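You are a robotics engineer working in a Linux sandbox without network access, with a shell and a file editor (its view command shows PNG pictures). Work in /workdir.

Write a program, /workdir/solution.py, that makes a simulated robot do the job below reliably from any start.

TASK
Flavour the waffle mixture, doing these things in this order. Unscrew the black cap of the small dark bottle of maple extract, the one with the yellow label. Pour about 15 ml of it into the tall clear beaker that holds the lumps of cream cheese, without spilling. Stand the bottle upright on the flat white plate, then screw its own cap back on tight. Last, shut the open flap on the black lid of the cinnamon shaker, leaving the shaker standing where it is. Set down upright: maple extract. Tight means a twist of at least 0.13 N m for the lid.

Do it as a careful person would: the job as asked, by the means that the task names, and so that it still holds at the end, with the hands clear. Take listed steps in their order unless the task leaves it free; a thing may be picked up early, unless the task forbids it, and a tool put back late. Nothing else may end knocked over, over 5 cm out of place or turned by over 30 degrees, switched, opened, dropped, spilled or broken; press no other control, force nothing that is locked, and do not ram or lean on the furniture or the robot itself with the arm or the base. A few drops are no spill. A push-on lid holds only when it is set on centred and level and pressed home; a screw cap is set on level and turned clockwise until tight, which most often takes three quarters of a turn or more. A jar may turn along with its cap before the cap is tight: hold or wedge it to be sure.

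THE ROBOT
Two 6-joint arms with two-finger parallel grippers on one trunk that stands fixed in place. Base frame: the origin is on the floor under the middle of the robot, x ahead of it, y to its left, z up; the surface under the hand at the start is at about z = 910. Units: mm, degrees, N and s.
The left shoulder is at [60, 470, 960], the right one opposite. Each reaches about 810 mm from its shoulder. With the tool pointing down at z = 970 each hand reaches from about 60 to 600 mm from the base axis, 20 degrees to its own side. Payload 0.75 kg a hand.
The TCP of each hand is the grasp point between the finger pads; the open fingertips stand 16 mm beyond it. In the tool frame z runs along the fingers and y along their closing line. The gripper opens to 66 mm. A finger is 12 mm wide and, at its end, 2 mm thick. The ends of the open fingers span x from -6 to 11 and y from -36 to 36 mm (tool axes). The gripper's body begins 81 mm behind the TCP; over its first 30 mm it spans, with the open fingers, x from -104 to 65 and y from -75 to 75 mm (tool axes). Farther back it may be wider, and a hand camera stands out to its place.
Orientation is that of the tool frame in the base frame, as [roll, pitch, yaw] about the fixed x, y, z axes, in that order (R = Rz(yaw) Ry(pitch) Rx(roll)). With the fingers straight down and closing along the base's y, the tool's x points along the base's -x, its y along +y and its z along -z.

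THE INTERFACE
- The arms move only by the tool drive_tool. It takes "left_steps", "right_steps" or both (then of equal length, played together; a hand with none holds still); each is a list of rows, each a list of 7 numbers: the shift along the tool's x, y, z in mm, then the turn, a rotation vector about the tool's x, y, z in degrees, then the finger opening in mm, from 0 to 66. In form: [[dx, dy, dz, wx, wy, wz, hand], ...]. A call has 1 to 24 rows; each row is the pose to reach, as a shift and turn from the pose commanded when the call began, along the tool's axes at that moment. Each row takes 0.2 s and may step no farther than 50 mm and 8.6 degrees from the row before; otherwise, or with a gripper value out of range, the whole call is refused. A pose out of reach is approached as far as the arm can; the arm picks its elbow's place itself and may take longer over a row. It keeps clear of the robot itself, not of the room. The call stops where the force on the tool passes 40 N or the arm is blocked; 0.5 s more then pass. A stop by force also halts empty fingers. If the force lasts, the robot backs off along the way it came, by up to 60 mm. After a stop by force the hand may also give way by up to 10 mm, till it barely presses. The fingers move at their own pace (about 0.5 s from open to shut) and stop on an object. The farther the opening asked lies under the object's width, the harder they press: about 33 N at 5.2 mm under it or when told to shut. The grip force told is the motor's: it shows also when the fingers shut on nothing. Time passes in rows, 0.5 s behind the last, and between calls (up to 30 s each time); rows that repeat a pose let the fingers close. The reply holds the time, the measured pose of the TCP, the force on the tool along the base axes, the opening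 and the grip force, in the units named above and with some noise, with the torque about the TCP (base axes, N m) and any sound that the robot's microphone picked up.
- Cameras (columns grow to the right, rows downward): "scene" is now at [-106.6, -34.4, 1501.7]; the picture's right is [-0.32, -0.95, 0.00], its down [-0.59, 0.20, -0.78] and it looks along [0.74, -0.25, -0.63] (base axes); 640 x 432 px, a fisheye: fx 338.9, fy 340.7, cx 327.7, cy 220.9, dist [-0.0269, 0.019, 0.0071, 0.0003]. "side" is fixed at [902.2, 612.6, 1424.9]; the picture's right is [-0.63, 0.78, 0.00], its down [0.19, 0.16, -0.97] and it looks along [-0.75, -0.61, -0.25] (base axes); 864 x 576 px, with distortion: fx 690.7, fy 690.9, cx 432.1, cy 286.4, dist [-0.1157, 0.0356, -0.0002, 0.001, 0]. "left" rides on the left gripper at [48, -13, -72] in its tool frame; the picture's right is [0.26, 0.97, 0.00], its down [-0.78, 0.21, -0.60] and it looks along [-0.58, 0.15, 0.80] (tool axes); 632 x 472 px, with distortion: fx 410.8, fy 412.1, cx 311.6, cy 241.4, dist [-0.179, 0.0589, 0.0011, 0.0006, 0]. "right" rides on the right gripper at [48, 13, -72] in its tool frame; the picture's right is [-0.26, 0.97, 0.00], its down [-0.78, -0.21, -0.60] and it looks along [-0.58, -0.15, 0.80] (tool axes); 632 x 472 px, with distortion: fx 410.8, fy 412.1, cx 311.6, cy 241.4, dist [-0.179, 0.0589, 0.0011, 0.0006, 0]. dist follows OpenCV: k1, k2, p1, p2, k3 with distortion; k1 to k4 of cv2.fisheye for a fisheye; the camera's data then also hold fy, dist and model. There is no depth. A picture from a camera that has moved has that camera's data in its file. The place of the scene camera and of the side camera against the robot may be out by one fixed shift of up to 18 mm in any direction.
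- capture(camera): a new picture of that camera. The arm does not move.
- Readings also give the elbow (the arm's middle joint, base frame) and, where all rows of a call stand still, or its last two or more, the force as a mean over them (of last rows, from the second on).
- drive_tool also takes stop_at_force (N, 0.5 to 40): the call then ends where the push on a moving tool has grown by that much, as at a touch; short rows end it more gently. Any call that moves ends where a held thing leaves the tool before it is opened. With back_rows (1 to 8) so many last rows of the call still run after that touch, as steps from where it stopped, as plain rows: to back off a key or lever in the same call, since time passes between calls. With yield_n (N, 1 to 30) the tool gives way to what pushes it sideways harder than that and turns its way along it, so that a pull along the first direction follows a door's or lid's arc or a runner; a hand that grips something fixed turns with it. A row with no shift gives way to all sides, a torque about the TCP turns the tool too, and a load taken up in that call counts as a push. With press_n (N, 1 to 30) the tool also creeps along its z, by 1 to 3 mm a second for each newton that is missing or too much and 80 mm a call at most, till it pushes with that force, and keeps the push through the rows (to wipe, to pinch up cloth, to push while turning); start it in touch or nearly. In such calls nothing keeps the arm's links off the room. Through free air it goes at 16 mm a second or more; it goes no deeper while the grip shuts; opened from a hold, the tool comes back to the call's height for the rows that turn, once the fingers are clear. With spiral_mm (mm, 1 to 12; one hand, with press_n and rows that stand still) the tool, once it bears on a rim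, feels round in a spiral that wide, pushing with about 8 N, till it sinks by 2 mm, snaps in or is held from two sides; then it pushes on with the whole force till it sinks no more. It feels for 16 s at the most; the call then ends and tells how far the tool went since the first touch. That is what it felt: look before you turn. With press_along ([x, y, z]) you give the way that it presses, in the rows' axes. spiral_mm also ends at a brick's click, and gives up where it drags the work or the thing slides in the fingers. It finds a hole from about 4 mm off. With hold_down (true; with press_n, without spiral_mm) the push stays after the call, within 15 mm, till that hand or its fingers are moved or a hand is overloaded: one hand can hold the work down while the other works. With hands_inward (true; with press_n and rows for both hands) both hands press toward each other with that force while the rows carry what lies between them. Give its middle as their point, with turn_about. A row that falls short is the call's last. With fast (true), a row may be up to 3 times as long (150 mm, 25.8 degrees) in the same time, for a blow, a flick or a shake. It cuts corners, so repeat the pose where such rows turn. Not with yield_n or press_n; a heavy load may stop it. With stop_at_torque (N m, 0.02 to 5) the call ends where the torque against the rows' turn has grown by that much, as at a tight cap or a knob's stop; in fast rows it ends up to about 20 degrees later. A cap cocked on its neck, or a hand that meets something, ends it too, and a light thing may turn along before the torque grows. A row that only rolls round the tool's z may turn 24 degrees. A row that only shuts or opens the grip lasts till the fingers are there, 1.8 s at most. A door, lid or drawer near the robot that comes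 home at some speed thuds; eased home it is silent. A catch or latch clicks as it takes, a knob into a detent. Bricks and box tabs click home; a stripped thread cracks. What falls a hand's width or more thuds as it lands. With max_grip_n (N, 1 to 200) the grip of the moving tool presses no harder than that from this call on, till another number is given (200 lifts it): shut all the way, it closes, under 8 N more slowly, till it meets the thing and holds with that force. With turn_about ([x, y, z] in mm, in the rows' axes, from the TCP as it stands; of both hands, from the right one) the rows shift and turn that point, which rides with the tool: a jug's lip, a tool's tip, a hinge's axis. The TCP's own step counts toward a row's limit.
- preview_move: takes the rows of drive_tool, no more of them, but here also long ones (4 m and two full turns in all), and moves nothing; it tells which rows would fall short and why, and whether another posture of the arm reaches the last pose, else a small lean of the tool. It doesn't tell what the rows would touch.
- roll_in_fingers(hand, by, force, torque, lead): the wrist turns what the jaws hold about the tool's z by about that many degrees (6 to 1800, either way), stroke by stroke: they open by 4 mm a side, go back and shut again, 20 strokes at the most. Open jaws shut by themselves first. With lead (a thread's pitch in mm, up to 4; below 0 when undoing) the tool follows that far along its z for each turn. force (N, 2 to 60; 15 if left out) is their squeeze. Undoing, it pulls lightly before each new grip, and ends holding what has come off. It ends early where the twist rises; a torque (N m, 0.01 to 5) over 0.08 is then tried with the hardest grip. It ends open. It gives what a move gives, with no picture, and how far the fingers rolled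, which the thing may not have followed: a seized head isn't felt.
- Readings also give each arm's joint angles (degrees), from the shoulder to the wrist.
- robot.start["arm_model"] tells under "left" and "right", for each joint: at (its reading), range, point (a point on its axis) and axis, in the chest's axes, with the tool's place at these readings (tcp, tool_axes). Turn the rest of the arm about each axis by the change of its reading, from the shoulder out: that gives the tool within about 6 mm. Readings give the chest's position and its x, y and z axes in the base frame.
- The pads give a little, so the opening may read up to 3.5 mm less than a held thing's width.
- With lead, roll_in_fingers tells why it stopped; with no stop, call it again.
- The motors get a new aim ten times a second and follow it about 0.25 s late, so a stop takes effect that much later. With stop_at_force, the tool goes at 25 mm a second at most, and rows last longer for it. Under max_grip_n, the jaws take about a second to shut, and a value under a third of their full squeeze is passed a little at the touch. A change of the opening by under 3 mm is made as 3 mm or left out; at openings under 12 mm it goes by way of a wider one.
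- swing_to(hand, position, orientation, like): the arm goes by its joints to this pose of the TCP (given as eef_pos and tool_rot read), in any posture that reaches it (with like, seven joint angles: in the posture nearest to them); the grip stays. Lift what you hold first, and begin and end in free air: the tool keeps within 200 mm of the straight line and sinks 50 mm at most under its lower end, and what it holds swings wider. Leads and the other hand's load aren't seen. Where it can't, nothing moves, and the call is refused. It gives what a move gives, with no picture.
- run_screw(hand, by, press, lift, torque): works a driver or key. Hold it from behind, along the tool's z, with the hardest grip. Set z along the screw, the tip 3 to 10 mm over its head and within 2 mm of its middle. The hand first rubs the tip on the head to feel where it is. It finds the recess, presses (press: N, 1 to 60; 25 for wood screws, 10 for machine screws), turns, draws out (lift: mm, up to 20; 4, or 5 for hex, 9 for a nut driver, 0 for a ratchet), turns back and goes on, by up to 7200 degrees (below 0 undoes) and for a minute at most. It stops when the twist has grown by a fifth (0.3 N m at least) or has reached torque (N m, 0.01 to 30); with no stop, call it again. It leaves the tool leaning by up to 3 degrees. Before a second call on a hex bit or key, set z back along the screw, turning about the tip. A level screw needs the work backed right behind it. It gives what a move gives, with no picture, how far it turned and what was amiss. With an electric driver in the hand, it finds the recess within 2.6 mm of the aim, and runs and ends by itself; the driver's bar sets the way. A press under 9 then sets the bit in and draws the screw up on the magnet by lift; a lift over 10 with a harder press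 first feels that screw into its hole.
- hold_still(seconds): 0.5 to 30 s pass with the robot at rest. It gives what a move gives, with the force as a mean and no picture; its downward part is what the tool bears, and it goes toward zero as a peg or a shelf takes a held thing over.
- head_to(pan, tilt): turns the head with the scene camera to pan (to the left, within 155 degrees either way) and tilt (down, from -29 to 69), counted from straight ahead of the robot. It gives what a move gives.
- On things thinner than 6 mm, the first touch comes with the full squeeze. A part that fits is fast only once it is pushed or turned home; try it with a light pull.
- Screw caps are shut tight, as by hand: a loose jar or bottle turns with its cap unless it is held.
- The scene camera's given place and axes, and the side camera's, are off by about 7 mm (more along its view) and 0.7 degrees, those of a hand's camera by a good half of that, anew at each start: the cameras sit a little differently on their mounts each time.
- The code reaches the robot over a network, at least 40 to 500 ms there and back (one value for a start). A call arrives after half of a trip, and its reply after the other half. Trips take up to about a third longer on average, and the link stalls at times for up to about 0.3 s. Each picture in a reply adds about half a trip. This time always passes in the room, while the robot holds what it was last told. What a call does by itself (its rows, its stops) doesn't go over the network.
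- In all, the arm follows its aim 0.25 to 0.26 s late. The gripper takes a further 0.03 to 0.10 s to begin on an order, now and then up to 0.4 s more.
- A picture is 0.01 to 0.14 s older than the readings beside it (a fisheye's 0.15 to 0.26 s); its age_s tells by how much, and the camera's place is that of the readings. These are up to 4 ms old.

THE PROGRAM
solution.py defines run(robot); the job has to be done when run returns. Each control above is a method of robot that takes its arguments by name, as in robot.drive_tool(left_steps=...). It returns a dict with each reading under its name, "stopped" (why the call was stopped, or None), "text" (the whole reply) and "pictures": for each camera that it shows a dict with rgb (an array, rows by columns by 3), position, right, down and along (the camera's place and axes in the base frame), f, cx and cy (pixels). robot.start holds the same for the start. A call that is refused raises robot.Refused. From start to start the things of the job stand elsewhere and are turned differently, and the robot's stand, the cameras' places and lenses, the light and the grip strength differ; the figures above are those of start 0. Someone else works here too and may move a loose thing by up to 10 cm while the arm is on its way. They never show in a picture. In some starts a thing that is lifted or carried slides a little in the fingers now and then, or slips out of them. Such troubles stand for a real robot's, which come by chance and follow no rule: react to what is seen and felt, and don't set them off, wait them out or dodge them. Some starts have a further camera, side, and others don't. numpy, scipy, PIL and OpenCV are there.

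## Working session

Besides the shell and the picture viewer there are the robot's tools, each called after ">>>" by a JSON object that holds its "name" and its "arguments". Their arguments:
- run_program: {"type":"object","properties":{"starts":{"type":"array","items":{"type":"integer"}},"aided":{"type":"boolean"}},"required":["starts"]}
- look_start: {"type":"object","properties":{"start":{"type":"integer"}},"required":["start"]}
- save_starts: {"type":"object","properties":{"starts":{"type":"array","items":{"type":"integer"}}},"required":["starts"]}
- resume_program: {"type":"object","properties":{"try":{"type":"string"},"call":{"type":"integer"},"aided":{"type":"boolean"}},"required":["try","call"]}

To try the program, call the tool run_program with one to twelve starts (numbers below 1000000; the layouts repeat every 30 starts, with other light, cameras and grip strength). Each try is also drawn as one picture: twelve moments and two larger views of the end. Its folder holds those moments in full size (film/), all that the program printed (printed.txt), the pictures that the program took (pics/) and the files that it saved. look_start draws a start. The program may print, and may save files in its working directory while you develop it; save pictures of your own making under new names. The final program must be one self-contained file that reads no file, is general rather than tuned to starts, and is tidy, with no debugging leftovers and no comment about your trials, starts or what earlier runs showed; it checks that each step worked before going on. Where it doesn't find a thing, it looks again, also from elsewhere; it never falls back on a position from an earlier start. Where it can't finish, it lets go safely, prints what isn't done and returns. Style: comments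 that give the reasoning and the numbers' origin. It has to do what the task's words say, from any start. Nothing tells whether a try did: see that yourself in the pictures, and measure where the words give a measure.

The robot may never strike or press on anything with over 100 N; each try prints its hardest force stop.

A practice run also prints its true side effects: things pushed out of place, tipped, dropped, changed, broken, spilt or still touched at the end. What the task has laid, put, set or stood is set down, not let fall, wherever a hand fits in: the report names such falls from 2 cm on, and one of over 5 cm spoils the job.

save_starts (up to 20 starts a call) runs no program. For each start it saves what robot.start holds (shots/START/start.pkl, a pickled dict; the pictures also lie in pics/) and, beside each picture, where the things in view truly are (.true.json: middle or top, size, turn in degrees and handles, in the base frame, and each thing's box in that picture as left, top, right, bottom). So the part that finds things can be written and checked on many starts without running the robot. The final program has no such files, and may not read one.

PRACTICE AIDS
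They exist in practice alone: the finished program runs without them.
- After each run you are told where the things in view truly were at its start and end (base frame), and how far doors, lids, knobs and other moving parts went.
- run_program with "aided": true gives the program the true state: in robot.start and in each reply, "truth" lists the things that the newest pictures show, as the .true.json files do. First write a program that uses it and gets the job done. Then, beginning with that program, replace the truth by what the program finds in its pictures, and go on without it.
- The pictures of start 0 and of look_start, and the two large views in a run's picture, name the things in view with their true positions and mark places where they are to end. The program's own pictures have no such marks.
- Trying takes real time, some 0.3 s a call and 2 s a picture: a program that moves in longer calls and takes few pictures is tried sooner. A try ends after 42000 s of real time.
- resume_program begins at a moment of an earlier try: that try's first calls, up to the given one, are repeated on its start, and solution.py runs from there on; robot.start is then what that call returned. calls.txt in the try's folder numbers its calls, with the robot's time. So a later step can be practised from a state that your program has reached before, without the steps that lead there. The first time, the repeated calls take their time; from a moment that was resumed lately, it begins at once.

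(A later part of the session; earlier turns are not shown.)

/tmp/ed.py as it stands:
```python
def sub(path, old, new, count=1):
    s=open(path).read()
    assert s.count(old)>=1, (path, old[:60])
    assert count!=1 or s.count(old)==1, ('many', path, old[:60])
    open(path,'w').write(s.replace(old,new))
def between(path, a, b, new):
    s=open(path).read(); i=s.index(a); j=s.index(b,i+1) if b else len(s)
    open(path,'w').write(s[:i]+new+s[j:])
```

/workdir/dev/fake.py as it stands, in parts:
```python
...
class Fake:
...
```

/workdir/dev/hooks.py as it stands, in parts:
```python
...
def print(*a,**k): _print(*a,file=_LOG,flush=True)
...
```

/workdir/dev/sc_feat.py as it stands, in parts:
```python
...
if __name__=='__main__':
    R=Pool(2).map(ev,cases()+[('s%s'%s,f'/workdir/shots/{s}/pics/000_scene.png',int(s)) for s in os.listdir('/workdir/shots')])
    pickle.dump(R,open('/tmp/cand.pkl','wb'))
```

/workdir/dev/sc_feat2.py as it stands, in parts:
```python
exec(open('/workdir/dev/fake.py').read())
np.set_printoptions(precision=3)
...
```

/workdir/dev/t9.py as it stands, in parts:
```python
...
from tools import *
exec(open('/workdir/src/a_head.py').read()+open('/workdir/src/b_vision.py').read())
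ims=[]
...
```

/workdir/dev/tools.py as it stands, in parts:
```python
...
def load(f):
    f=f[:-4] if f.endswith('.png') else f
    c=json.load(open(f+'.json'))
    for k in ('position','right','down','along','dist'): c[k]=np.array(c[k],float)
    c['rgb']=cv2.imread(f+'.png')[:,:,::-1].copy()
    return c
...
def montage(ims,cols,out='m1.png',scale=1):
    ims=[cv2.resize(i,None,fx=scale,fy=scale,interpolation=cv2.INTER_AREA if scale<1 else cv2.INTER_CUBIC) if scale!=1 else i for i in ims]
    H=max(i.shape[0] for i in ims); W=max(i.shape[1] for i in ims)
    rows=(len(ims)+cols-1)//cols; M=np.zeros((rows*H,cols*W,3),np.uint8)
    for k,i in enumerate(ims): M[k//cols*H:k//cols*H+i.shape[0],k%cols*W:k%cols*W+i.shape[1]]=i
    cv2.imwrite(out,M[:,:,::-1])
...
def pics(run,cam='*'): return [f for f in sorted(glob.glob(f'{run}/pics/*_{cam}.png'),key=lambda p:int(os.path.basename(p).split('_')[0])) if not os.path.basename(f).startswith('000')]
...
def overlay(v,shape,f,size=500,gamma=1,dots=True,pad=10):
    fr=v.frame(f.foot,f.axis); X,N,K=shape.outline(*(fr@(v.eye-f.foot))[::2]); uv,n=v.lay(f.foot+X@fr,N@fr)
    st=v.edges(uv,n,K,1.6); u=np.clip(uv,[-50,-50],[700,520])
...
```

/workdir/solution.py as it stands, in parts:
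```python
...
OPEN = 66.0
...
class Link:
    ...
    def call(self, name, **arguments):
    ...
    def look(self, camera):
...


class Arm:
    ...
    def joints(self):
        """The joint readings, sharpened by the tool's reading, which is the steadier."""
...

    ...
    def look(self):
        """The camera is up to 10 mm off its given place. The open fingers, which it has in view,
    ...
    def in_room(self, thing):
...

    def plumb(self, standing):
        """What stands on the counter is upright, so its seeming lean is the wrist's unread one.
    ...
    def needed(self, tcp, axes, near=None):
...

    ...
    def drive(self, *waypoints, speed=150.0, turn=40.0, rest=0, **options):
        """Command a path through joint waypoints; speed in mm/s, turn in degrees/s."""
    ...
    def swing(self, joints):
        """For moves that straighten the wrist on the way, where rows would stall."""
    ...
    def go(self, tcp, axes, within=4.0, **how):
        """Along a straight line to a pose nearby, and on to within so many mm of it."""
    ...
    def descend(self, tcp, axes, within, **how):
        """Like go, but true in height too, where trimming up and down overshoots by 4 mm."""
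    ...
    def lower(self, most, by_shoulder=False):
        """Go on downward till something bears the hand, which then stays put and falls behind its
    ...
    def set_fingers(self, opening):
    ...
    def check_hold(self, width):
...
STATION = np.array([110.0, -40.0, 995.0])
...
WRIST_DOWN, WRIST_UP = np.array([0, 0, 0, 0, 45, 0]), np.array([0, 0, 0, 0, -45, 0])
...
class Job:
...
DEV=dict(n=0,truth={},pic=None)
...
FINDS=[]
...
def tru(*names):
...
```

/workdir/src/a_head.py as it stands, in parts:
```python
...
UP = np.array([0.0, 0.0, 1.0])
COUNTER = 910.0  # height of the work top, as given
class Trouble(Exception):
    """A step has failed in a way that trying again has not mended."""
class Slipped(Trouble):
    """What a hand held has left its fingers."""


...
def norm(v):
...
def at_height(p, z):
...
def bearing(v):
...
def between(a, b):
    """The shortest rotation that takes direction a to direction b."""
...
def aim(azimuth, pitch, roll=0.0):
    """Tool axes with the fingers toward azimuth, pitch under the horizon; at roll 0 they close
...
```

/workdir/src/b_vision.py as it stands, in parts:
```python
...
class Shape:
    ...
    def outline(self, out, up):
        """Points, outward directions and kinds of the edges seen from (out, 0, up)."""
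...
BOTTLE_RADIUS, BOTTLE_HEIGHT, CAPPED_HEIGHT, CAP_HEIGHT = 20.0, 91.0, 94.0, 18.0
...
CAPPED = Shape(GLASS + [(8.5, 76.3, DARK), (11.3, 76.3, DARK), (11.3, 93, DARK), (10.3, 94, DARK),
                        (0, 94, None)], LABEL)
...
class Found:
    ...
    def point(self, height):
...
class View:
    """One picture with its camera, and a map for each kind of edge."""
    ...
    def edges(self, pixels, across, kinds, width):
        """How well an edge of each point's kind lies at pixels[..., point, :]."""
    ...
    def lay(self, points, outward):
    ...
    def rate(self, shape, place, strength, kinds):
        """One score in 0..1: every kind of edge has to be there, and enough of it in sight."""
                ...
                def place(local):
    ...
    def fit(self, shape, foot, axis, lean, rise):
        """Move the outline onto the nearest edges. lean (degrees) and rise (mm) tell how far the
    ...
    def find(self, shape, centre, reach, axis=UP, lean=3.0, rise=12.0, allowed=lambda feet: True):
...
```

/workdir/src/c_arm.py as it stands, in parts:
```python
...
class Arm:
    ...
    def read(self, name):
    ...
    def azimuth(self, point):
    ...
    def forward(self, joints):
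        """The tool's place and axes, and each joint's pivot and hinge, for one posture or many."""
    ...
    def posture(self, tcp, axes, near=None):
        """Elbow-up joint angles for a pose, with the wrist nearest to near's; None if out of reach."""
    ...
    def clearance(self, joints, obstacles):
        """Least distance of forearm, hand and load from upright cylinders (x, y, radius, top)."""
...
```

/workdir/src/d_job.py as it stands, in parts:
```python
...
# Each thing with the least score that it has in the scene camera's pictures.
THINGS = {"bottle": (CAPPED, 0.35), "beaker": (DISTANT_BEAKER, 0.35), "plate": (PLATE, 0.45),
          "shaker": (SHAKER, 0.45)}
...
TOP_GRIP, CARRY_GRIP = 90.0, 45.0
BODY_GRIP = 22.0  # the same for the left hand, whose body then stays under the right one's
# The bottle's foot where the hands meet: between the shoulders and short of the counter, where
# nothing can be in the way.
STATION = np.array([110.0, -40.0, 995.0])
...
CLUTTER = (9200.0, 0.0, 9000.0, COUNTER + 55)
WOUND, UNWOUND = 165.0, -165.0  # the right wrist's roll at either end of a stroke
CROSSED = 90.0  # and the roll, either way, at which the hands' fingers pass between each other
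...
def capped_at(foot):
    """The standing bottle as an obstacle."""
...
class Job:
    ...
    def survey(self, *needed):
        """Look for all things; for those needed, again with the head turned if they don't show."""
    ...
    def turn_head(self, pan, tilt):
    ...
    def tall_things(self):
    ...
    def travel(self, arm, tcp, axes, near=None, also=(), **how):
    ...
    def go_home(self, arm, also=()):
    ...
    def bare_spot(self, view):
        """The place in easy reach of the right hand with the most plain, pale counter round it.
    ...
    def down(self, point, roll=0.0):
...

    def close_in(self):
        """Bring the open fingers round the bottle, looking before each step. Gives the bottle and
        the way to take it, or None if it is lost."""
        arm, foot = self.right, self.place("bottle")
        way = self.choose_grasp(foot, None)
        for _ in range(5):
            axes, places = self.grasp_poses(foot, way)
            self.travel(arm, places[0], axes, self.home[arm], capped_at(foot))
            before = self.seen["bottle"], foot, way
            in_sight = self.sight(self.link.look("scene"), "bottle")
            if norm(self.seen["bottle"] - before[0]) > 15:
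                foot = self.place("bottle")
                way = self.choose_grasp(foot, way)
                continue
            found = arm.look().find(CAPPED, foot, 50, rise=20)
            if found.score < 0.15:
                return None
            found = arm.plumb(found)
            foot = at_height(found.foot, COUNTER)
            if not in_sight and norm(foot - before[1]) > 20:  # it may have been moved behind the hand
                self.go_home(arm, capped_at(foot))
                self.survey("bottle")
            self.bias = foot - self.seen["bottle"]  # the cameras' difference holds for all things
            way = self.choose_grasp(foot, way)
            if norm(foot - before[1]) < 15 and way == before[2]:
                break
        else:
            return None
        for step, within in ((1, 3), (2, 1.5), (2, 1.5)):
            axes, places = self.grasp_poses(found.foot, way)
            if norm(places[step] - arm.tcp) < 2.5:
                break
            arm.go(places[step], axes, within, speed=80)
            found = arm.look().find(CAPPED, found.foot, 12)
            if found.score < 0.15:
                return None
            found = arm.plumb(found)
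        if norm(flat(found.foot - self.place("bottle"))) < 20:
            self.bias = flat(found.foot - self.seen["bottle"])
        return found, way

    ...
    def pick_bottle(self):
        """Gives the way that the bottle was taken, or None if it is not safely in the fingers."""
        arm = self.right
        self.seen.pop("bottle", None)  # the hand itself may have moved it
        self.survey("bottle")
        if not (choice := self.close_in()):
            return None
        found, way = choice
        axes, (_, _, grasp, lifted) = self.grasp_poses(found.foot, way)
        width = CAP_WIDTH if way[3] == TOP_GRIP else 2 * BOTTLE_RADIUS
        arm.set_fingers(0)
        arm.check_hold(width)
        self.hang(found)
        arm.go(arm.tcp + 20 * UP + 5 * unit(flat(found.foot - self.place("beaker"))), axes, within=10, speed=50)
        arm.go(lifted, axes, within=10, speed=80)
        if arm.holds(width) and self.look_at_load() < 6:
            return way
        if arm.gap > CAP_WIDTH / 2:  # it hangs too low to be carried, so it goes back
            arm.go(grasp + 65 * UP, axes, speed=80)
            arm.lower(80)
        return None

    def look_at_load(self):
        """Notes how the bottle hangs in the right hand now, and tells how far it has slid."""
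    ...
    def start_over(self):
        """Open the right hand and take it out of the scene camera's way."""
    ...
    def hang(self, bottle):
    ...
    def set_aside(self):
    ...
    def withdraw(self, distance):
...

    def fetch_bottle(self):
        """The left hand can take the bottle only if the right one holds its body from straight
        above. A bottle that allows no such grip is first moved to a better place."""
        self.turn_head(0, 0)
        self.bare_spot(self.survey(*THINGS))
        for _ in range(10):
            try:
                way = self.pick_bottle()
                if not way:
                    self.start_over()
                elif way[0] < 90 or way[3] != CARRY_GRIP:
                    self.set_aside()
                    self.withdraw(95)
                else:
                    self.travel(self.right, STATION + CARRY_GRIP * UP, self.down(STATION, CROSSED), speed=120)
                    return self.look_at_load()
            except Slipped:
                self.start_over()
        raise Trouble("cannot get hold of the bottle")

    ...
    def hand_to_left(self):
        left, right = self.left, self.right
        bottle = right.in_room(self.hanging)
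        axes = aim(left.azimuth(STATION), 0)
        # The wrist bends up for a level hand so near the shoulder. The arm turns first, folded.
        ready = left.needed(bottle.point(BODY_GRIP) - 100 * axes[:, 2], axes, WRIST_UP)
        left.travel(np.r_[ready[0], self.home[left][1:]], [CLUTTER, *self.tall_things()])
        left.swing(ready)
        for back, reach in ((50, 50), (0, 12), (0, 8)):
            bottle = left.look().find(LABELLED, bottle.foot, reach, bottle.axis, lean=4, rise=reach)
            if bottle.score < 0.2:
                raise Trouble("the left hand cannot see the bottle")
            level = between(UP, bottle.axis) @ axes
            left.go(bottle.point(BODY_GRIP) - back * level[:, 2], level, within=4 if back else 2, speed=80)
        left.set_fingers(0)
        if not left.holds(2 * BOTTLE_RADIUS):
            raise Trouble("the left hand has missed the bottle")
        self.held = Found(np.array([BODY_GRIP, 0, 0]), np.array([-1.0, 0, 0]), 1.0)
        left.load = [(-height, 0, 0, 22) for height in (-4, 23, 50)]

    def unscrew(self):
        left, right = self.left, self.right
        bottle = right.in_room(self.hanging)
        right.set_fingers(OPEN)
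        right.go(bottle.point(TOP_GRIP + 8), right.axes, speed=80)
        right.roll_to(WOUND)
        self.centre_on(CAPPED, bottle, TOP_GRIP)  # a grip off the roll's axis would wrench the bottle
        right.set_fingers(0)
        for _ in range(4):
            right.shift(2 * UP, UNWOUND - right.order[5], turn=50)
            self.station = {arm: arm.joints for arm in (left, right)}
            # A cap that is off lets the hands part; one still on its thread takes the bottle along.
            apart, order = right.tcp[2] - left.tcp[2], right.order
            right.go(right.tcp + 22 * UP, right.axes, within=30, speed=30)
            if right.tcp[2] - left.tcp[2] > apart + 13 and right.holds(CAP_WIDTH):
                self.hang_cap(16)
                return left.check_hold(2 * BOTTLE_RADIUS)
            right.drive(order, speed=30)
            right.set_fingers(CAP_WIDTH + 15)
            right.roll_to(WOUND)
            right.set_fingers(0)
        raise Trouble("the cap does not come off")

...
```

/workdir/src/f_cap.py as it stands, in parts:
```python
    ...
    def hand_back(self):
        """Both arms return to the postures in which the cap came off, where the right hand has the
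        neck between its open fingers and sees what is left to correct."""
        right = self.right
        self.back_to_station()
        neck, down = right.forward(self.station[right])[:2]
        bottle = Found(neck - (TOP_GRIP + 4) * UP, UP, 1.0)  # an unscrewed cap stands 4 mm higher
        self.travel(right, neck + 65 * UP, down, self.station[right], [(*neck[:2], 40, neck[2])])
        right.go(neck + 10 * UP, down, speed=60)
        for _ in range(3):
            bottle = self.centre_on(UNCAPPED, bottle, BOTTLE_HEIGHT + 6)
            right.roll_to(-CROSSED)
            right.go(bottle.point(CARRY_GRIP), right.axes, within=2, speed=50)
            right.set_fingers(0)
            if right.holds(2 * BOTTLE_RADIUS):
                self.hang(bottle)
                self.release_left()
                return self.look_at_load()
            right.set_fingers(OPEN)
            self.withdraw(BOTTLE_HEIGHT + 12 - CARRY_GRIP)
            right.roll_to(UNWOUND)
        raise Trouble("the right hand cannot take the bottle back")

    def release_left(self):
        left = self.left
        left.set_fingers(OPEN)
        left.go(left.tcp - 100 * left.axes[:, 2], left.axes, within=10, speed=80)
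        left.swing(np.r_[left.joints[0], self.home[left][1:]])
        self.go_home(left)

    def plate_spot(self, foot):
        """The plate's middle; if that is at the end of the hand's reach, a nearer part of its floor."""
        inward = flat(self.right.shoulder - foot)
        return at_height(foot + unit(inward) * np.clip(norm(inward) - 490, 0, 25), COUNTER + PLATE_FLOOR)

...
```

View /workdir/m1.png

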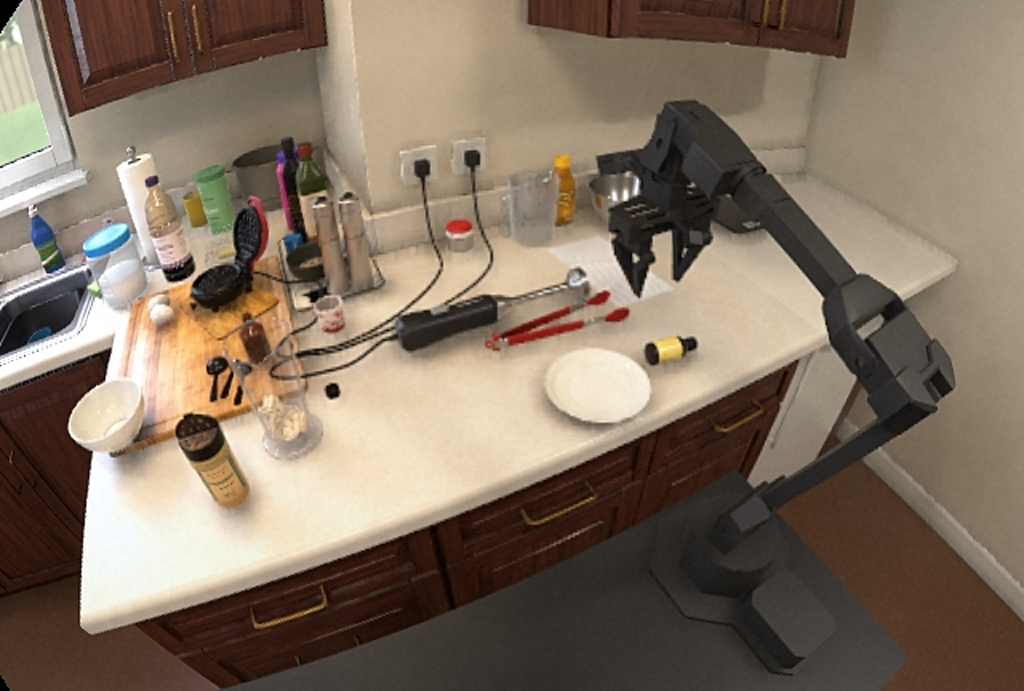

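```bash
cd /workdir; cat > /tmp/e2.py <<'E'
exec(open('/tmp/ed.py').read())
open('src/b_vision.py','a').write('''
    def find_lying(self, shape, centre, reach):
        """A thing on its side, pointing any way, with its middle level with centre and within reach."""
        pixel = norm(self.eye - centre) / self.focal
        step = max(2 * pixel, reach / 25 if reach < 100 else 0)
        grid = np.array([(x, y, 0) for x, y in itertools.product(np.arange(-reach, reach, step), repeat=2)])
        fits = []
        for axis in map(heading, range(0, 360, 15)):
            foot = centre - shape.middle * axis
            frame = self.frame(foot, axis)
            points, outward, kinds = (part[::3] for part in shape.outline(*(frame @ (self.eye - foot))[::2]))
            pixels, across = self.lay(foot + grid[:, None] + points @ frame, outward @ frame)
            scores = self.rate(shape, None, self.edges(pixels, across, kinds, 0.8 * step / pixel), kinds)
            fits.append(self.fit(shape, foot + grid[np.argmax(scores)], axis, lean=4, rise=20))
        return max(fits, key=lambda f: f.score)
''')
sub('src/d_job.py','"bottle": (CAPPED, 0.35)','"bottle": (CAPPED, 0.42)')
E
python3 /tmp/e2.py; cat > /tmp/t.py <<'E'
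exec(open('/workdir/dev/fake.py').read())
import time
ims=[]
P=pics('/workdir/runs/048_start39','scene')
for p in [P[-5],P[-3],P[-2]]+[f'/workdir/shots/{s}/pics/000_scene.png' for s in (0,1,5,8,63,70,75,98,104)]:
    v=View(load(p)); t=time.time(); f=v.find_lying(CAPPED,np.array([400,-300,930.]),350); t=time.time()-t
    u=v.find(CAPPED,[400,-300,910],450,lean=.5,rise=0)
    print(p[-26:],'lying %.2f'%f.score,f.point(47),f.axis*57.3,'upright %.2f'%u.score,u.foot,'%.1fs'%t); ims.append(overlay(v,CAPPED,f,200))
montage(ims,6,'/workdir/m1.png')
E
python3 /tmp/t.py
```

```text
start39/pics/064_scene.png lying 0.84 [ 402.7 -616.6  926. ] [-12.2 -55.9   3. ] upright 0.19 [446.3 130.2 910. ] 9.4s
start39/pics/070_scene.png lying 0.85 [ 401.9 -616.9  923.3] [-12.7 -55.8   2.8] upright 0.36 [620.4  95.8 910. ] 7.3s
start39/pics/073_scene.png lying 0.82 [ 408.4 -621.   922.9] [-12.5 -55.8   3.5] upright 0.20 [447.3 130.7 910. ] 9.0s
shots/0/pics/000_scene.png lying 0.40 [485.3 -69.1 935.5] [27.9 49.9  3.3] upright 0.72 [481.3 -97.5 910. ] 9.1s
shots/1/pics/000_scene.png lying 0.39 [ 543.1 -143.4  938.1] [57.1 -4.1  2.9] upright 0.54 [ 526.8 -140.3  909.9] 8.2s
shots/5/pics/000_scene.png lying 0.45 [ 365.5 -122.8  920.3] [ 56.1 -11.7   1.1] upright 0.70 [ 330.7 -116.5  909.8] 9.8s
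shots/8/pics/000_scene.png lying 0.38 [393.5  34.6 913.3] [57.2  2.7 -2.4] upright 0.56 [359.4  30.6 909.9] 8.8s
hots/63/pics/000_scene.png lying 0.48 [475.8  11.3 931.3] [57.2  1.7  3.5] upright 0.72 [447.6   9.3 909.9] 9.3s
hots/70/pics/000_scene.png lying 0.40 [396.7 -19.1 912.7] [57.2 -3.4 -1.6] upright 0.66 [361.6 -16.5 909.9] 8.2s
hots/75/pics/000_scene.png lying 0.35 [ 520.2 -166.3  934.6] [ 50.9 -26.    3.5] upright 0.56 [ 526.4 -169.5  909.9] 9.1s
hots/98/pics/000_scene.png lying 0.36 [367.8  40.  918.2] [57.3 -1.4 -0.2] upright 0.60 [363.2  38.3 909.9] 9.4s
ots/104/pics/000_scene.png lying 0.43 [ 441.9 -134.9  925.6] [ 55.2 -15.4   1.8] upright 0.73 [ 412.6 -127.4  909.9] 8.5s
```

View /workdir/m1.png

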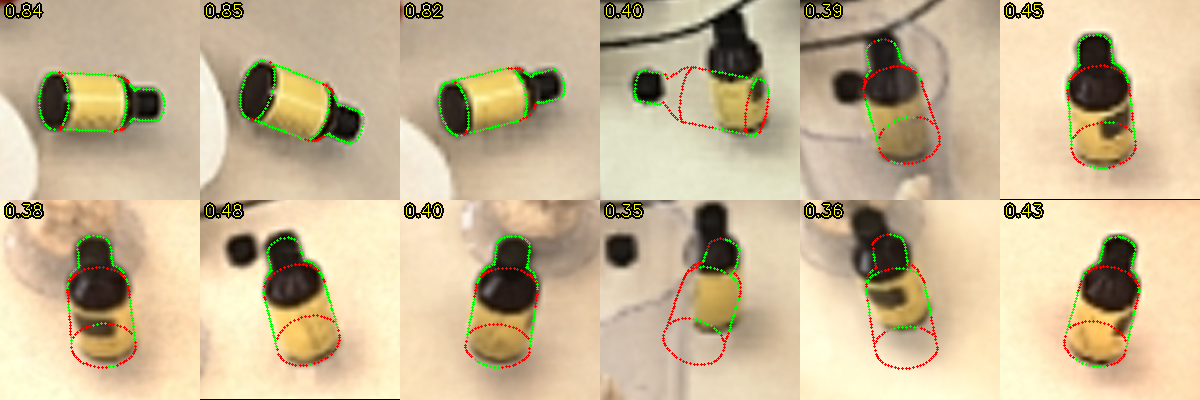

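```bash
cd /workdir; cat > /tmp/t.py <<'E'
exec(open('/workdir/dev/fake.py').read())
job=Job(Fake(0)); r,l=job.right,job.left
print(r.limits.T)
for arm,g in ((l,22),(r,52)):
  for pitch in (0,):
    axes=aim(arm.azimuth(STATION),pitch)
    for back in (0,50,70,100):
        q=arm.posture(STATION+g*UP-back*axes[:,2],axes,WRIST_UP); print(arm.side,back,q)
        if q is not None and back in (0,70,100):
            P=np.linspace(q,np.r_[q[0],job.home[arm][1:]],12); T=arm.forward(P)[0]
            print('    out',(T-STATION)@axes[:,2],'\n    z',T[:,2],'\n    clear',arm.clearance(P,capped_at(STATION)))
E
python3 /tmp/t.py
```

```text
[[-175. -104.    2. -175. -105. -175.]
 [ 175.   70.  178.  175.  126.  175.]]
left 0 [ 84.4  10.9 128.    0.  -48.9  -0. ]
    out [  -0.     7.3    7.7    1.3  -11.9  -31.9  -58.3  -90.8 -129.  -172.2 -220.  -271.5] 
    z [1017.  1015.9 1017.1 1020.9 1027.4 1036.8 1049.4 1065.1 1083.9 1105.7 1130.4 1157.8] 
    clear [  7.9   6.8   6.7   7.8   7.5  15.9  35.9  65.6 102.7 146.  179.2 216.2]
left 50 [ 84.4   3.9 138.6   0.  -52.5  -0. ]
left 70 [ 84.4   1.  142.7   0.  -53.7  -0. ]
    out [ -70.   -55.2  -47.3  -46.2  -52.2  -65.2  -84.9 -111.1 -143.5 -181.3 -224.3 -271.5] 
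    z [1017.  1012.2 1010.6 1012.4 1017.8 1026.9 1039.8 1056.4 1076.8 1100.6 1127.7 1157.8] 
    clear [ 42.2  30.3  24.6  24.3  29.5  40.9  59.2  84.6 116.6 148.5 180.1 216.2]
left 100 [ 84.4  -3.6 148.7   0.  -55.   -0. ]
    out [-100.   -82.1  -71.1  -67.   -70.   -80.   -96.9 -120.4 -150.2 -185.7 -226.3 -271.5] 
    z [1017.  1011.  1008.5 1009.6 1014.6 1023.6 1036.6 1053.6 1074.4 1098.9 1126.8 1157.8] 
    clear [ 69.2  53.2  43.9  40.9  44.2  53.8  70.2  93.4 123.2 150.1 180.9 216.2]
right 0 [ 83.4  -6.2 142.7   0.  -46.4  -0.1]
    out [  -0.    12.9   19.3   19.2   12.6   -0.5  -19.6  -44.6  -74.9 -110.1 -149.6 -192.7] 
    z [1047.  1041.4 1038.3 1038.1 1041.  1047.2 1056.9 1070.2 1087.  1107.5 1131.3 1158.4] 
    clear [  7.9   6.2   6.5   6.6   6.2   7.2  10.2  25.9  52.2  86.4 129.1 169.4]
right 50 [ 83.4 -15.5 152.1   0.  -46.5  -0.1]
right 70 [ 83.4 -19.8 155.6   0.  -45.8  -0.1]
    out [ -70.   -51.   -38.4  -32.3  -32.7  -39.4  -52.2  -70.7  -94.6 -123.3 -156.2 -192.7] 
    z [1047.  1041.  1037.5 1037.  1039.6 1045.7 1055.4 1068.7 1085.7 1106.5 1130.7 1158.4] 
    clear [ 42.2  26.9  18.4  15.1  15.8  20.7  31.   47.5  70.2  98.8 135.2 169.4]
right 100 [ 83.4 -27.1 160.7   0.  -43.6  -0.1]
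    out [-100.   -79.1  -64.5  -56.3  -54.4  -58.6  -68.7  -84.4 -105.2 -130.5 -159.9 -192.7] 
    z [1047.  1041.9 1039.1 1039.  1041.9 1048.  1057.5 1070.6 1087.2 1107.5 1131.3 1158.4] 
    clear [ 69.2  50.4  38.2  32.   31.1  35.3  44.8  59.8  80.1 105.8 138.9 169.4]
```

```bash
cd /workdir; sed -i 's/Slipped/Lost/g' src/*.py; cat > /tmp/e3.py <<'E'
exec(open('/tmp/ed.py').read())
sub('src/a_head.py','"""What a hand held has left its fingers."""','"""A thing has left the fingers, or is not where the hand went for it."""')
sub('src/b_vision.py','''        step = max(2 * pixel, reach / 25 if reach < 100 else 0)
''','''        step = max(2 * pixel, 2.0)
''')
sub('src/d_job.py','''BODY_GRIP = 22.0  # the same for the left hand, whose body then stays under the right one's
''','''BODY_GRIP = 22.0  # the same for the left hand, whose body then stays under the right one's
FALLEN_GRIP = 52.0  # across a bottle that lies on its side; this leaves room for the left fingers
''')
sub('src/d_job.py','''        """Bring the open fingers round the bottle, looking before each step. Gives the bottle and
        the way to take it, or None if it is lost."""''','''        """Bring the open fingers round the bottle, looking before each step. Gives the bottle and
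        the way to take it."""''')
sub('src/d_job.py','''            found = arm.look().find(CAPPED, foot, 50, rise=20)
            if found.score < 0.15:
                return None
            found = arm.plumb(found)
''','''            found = self.see_standing(foot, 50, 20)
''')
sub('src/d_job.py','''        else:
            return None
        for step''','''        else:
            raise Lost("the bottle's place keeps changing")
        for step''')
sub('src/d_job.py','''            found = arm.look().find(CAPPED, found.foot, 12)
            if found.score < 0.15:
                return None
            found = arm.plumb(found)
''','''            found = self.see_standing(found.foot, 12, 12)
''')
sub('src/d_job.py','''    def close_in(self):''','''    def see_standing(self, foot, reach, rise):
        found = self.right.look().find(CAPPED, foot, reach, rise=rise)
        if found.score < 0.15:
            raise Lost("the bottle is not where it was seen")
        return self.right.plumb(found)

    def close_in(self):''')
sub('src/d_job.py','''        """Gives the way that the bottle was taken, or None if it is not safely in the fingers."""''','''        """Gives the way that the bottle was taken."""''')
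sub('src/d_job.py','''        if not (choice := self.close_in()):
            return None
        found, way = choice
''','''        found, way = self.close_in()
''')
sub('src/d_job.py','''            arm.lower(80)
        return None
''','''            arm.lower(80)
        raise Lost("the bottle has slid in the fingers")
''')
between('src/d_job.py','    def fetch_bottle','        for back, reach in','''    def see_fallen(self, near):
        """The bottle on its side, or None. From afar a standing one looks half like it."""
        view = self.link.look("scene")
        lying = view.find_lying(CAPPED, at_height(near, COUNTER + BOTTLE_RADIUS), 300)
        standing = view.find(CAPPED, at_height(lying.foot, COUNTER), 100, lean=0.5, rise=0)
        if lying.score < max(standing.score, THINGS["bottle"][1]):
            return None
        sight = lying.point(CAPPED.middle) - view.eye  # surer than the distance
        middle = view.eye + sight * (COUNTER + BOTTLE_RADIUS - view.eye[2]) / sight[2] + self.bias
        return Found(middle - CAPPED.middle * lying.axis, lying.axis, lying.score)

    def fetch_fallen(self, bottle):
        """Take it from above, across its body. Turned level, the hand then holds it upright."""
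        arm = self.right

        def pose(height):
            grip = bottle.point(FALLEN_GRIP)
            roll = (arm.azimuth(grip) - bearing(bottle.axis) + 180) % 360 - 180
            return grip + height * UP, self.down(grip, np.clip(roll, UNWOUND, WOUND))

        if arm.clearance(arm.needed(*pose(0)), self.tall_things()).min() < 0:
            raise Trouble("no room to take the fallen bottle")
        self.travel(arm, *pose(85))
        for height, reach in ((50, 50), (4, 12)):  # at 4 the fingertips are 8 mm over the counter
            bottle = arm.look().find_lying(CAPPED, bottle.point(CAPPED.middle), reach)
            if bottle.score < 0.3:
                raise Lost("the bottle does not lie where it was seen")
            axes = pose(height)[1] if height > 4 else arm.axes
            arm.descend(pose(height)[0], axes, within=2, speed=60)
        arm.set_fingers(0)
        arm.check_hold(2 * BOTTLE_RADIUS)
        self.hang(arm.in_room(Found(np.array([FALLEN_GRIP, 0, 4]), np.array([-1.0, 0, 0]), 1.0)))
        arm.go(arm.tcp + 70 * UP, axes, within=10, speed=80)
        self.reach_in(arm, STATION + FALLEN_GRIP * UP, aim(arm.azimuth(STATION), 0))
        arm.check_hold(2 * BOTTLE_RADIUS)

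    def fetch_bottle(self):
        """The left hand can take a standing bottle only if the right one holds its body from
        straight above. A bottle that allows no such grip is first moved to a better place."""
        self.turn_head(0, 0)
        self.bare_spot(self.survey(*THINGS))
        fallen = None
        for _ in range(10):
            try:
                if fallen:
                    return self.fetch_fallen(fallen)
                pitch, _, _, grip = self.pick_bottle()
                if pitch == 90 and grip == CARRY_GRIP:
                    self.travel(self.right, STATION + CARRY_GRIP * UP, self.down(STATION, CROSSED), speed=120)
                    return self.look_at_load()
                self.set_aside()
                self.withdraw(95)
            except Lost:
                lost_at = self.right.tcp
                self.start_over()
                fallen = self.see_fallen(lost_at)
        raise Trouble("cannot get hold of the bottle")

    # ---- two hands at the station

    def reach_in(self, arm, tcp, axes):
        """The wrist bends up for a level hand so near the shoulder. The arm turns first, folded."""
        ready = arm.needed(tcp, axes, WRIST_UP)
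        arm.travel(np.r_[ready[0], self.home[arm][1:]], [CLUTTER, *self.tall_things()])
        arm.swing(ready)

    def release(self, arm):
        """A level hand lets go, and leaves the way it came."""
        arm.set_fingers(OPEN)
        arm.go(arm.tcp - 100 * arm.axes[:, 2], arm.axes, within=10, speed=80)
        arm.swing(np.r_[arm.joints[0], self.home[arm][1:]])
        self.go_home(arm)

    def hand_to_left(self):
        left, right = self.left, self.right
        bottle = right.in_room(self.hanging)
        axes = aim(left.azimuth(STATION), 0)
        self.reach_in(left, bottle.point(BODY_GRIP) - 100 * axes[:, 2], axes)
''')
sub('src/d_job.py','''        right.set_fingers(OPEN)
        right.go(bottle.point(TOP_GRIP + 8), right.axes, speed=80)
''','''        if right.joints[4] < 0:  # it has brought a fallen bottle
            self.release(right)
            self.travel(right, bottle.point(TOP_GRIP + 65), self.down(STATION, CROSSED), also=capped_at(bottle.foot))
        right.set_fingers(OPEN)
        right.go(bottle.point(TOP_GRIP + 8), right.axes, speed=80)
''')
between('src/f_cap.py','    def release_left','    def plate_spot','')
sub('src/f_cap.py','self.release_left()','self.release(self.left)')
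sub('src/h_run.py','self.release_left()','self.release(left)')
E
python3 /tmp/e3.py; cat > dev/x7.py <<'E'

# drops the bottle on purpose during its first carry
_tr=Job.travel
def _tr2(self,arm,tcp,axes,*a,**k):
    if arm is self.right and arm.load and 'dropped' not in DEV:
        DEV['dropped']=1; goal=arm.needed(tcp,axes); o=arm.order
        arm.drive(o+.15*(goal-o),speed=120)
        arm.opening=OPEN
        try: arm.drive(o+.45*(goal-o),speed=200)
        except Lost: pass
        self.link.call('hold_still',seconds=1); self.link.look('scene'); print('dropped',DEV['n'],arm.tcp,tru())
        raise Lost('dropped')
    return _tr(self,arm,tcp,axes,*a,**k)
Job.travel=_tr2
E
cat > dev/x8.py <<'E'

_fl=View.find_lying
def _fl2(self,shape,c,reach):
    t=_time.process_time(); f=_fl(self,shape,c,reach); FINDS.append((DEV['pic'],'CAPPED',c,f.foot,f.axis,f.score))
    print('   lying',DEV['pic'],'%.2f'%f.score,f.point(47),'d',f.point(47)-c,'az %.0f up %.0f'%(bearing(f.axis),f.axis[2]*57.3),'cpu %.0f'%(_time.process_time()-t),tru()); return f
View.find_lying=_fl2
E
python3 dev/build.py fetch_bottle,hand_to_left,unscrew,park_cap dev/x4.py dev/x7.py dev/x8.py; python3 -c "import ast;ast.parse(open('solution.py').read())"
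```

```text
(no output)
```

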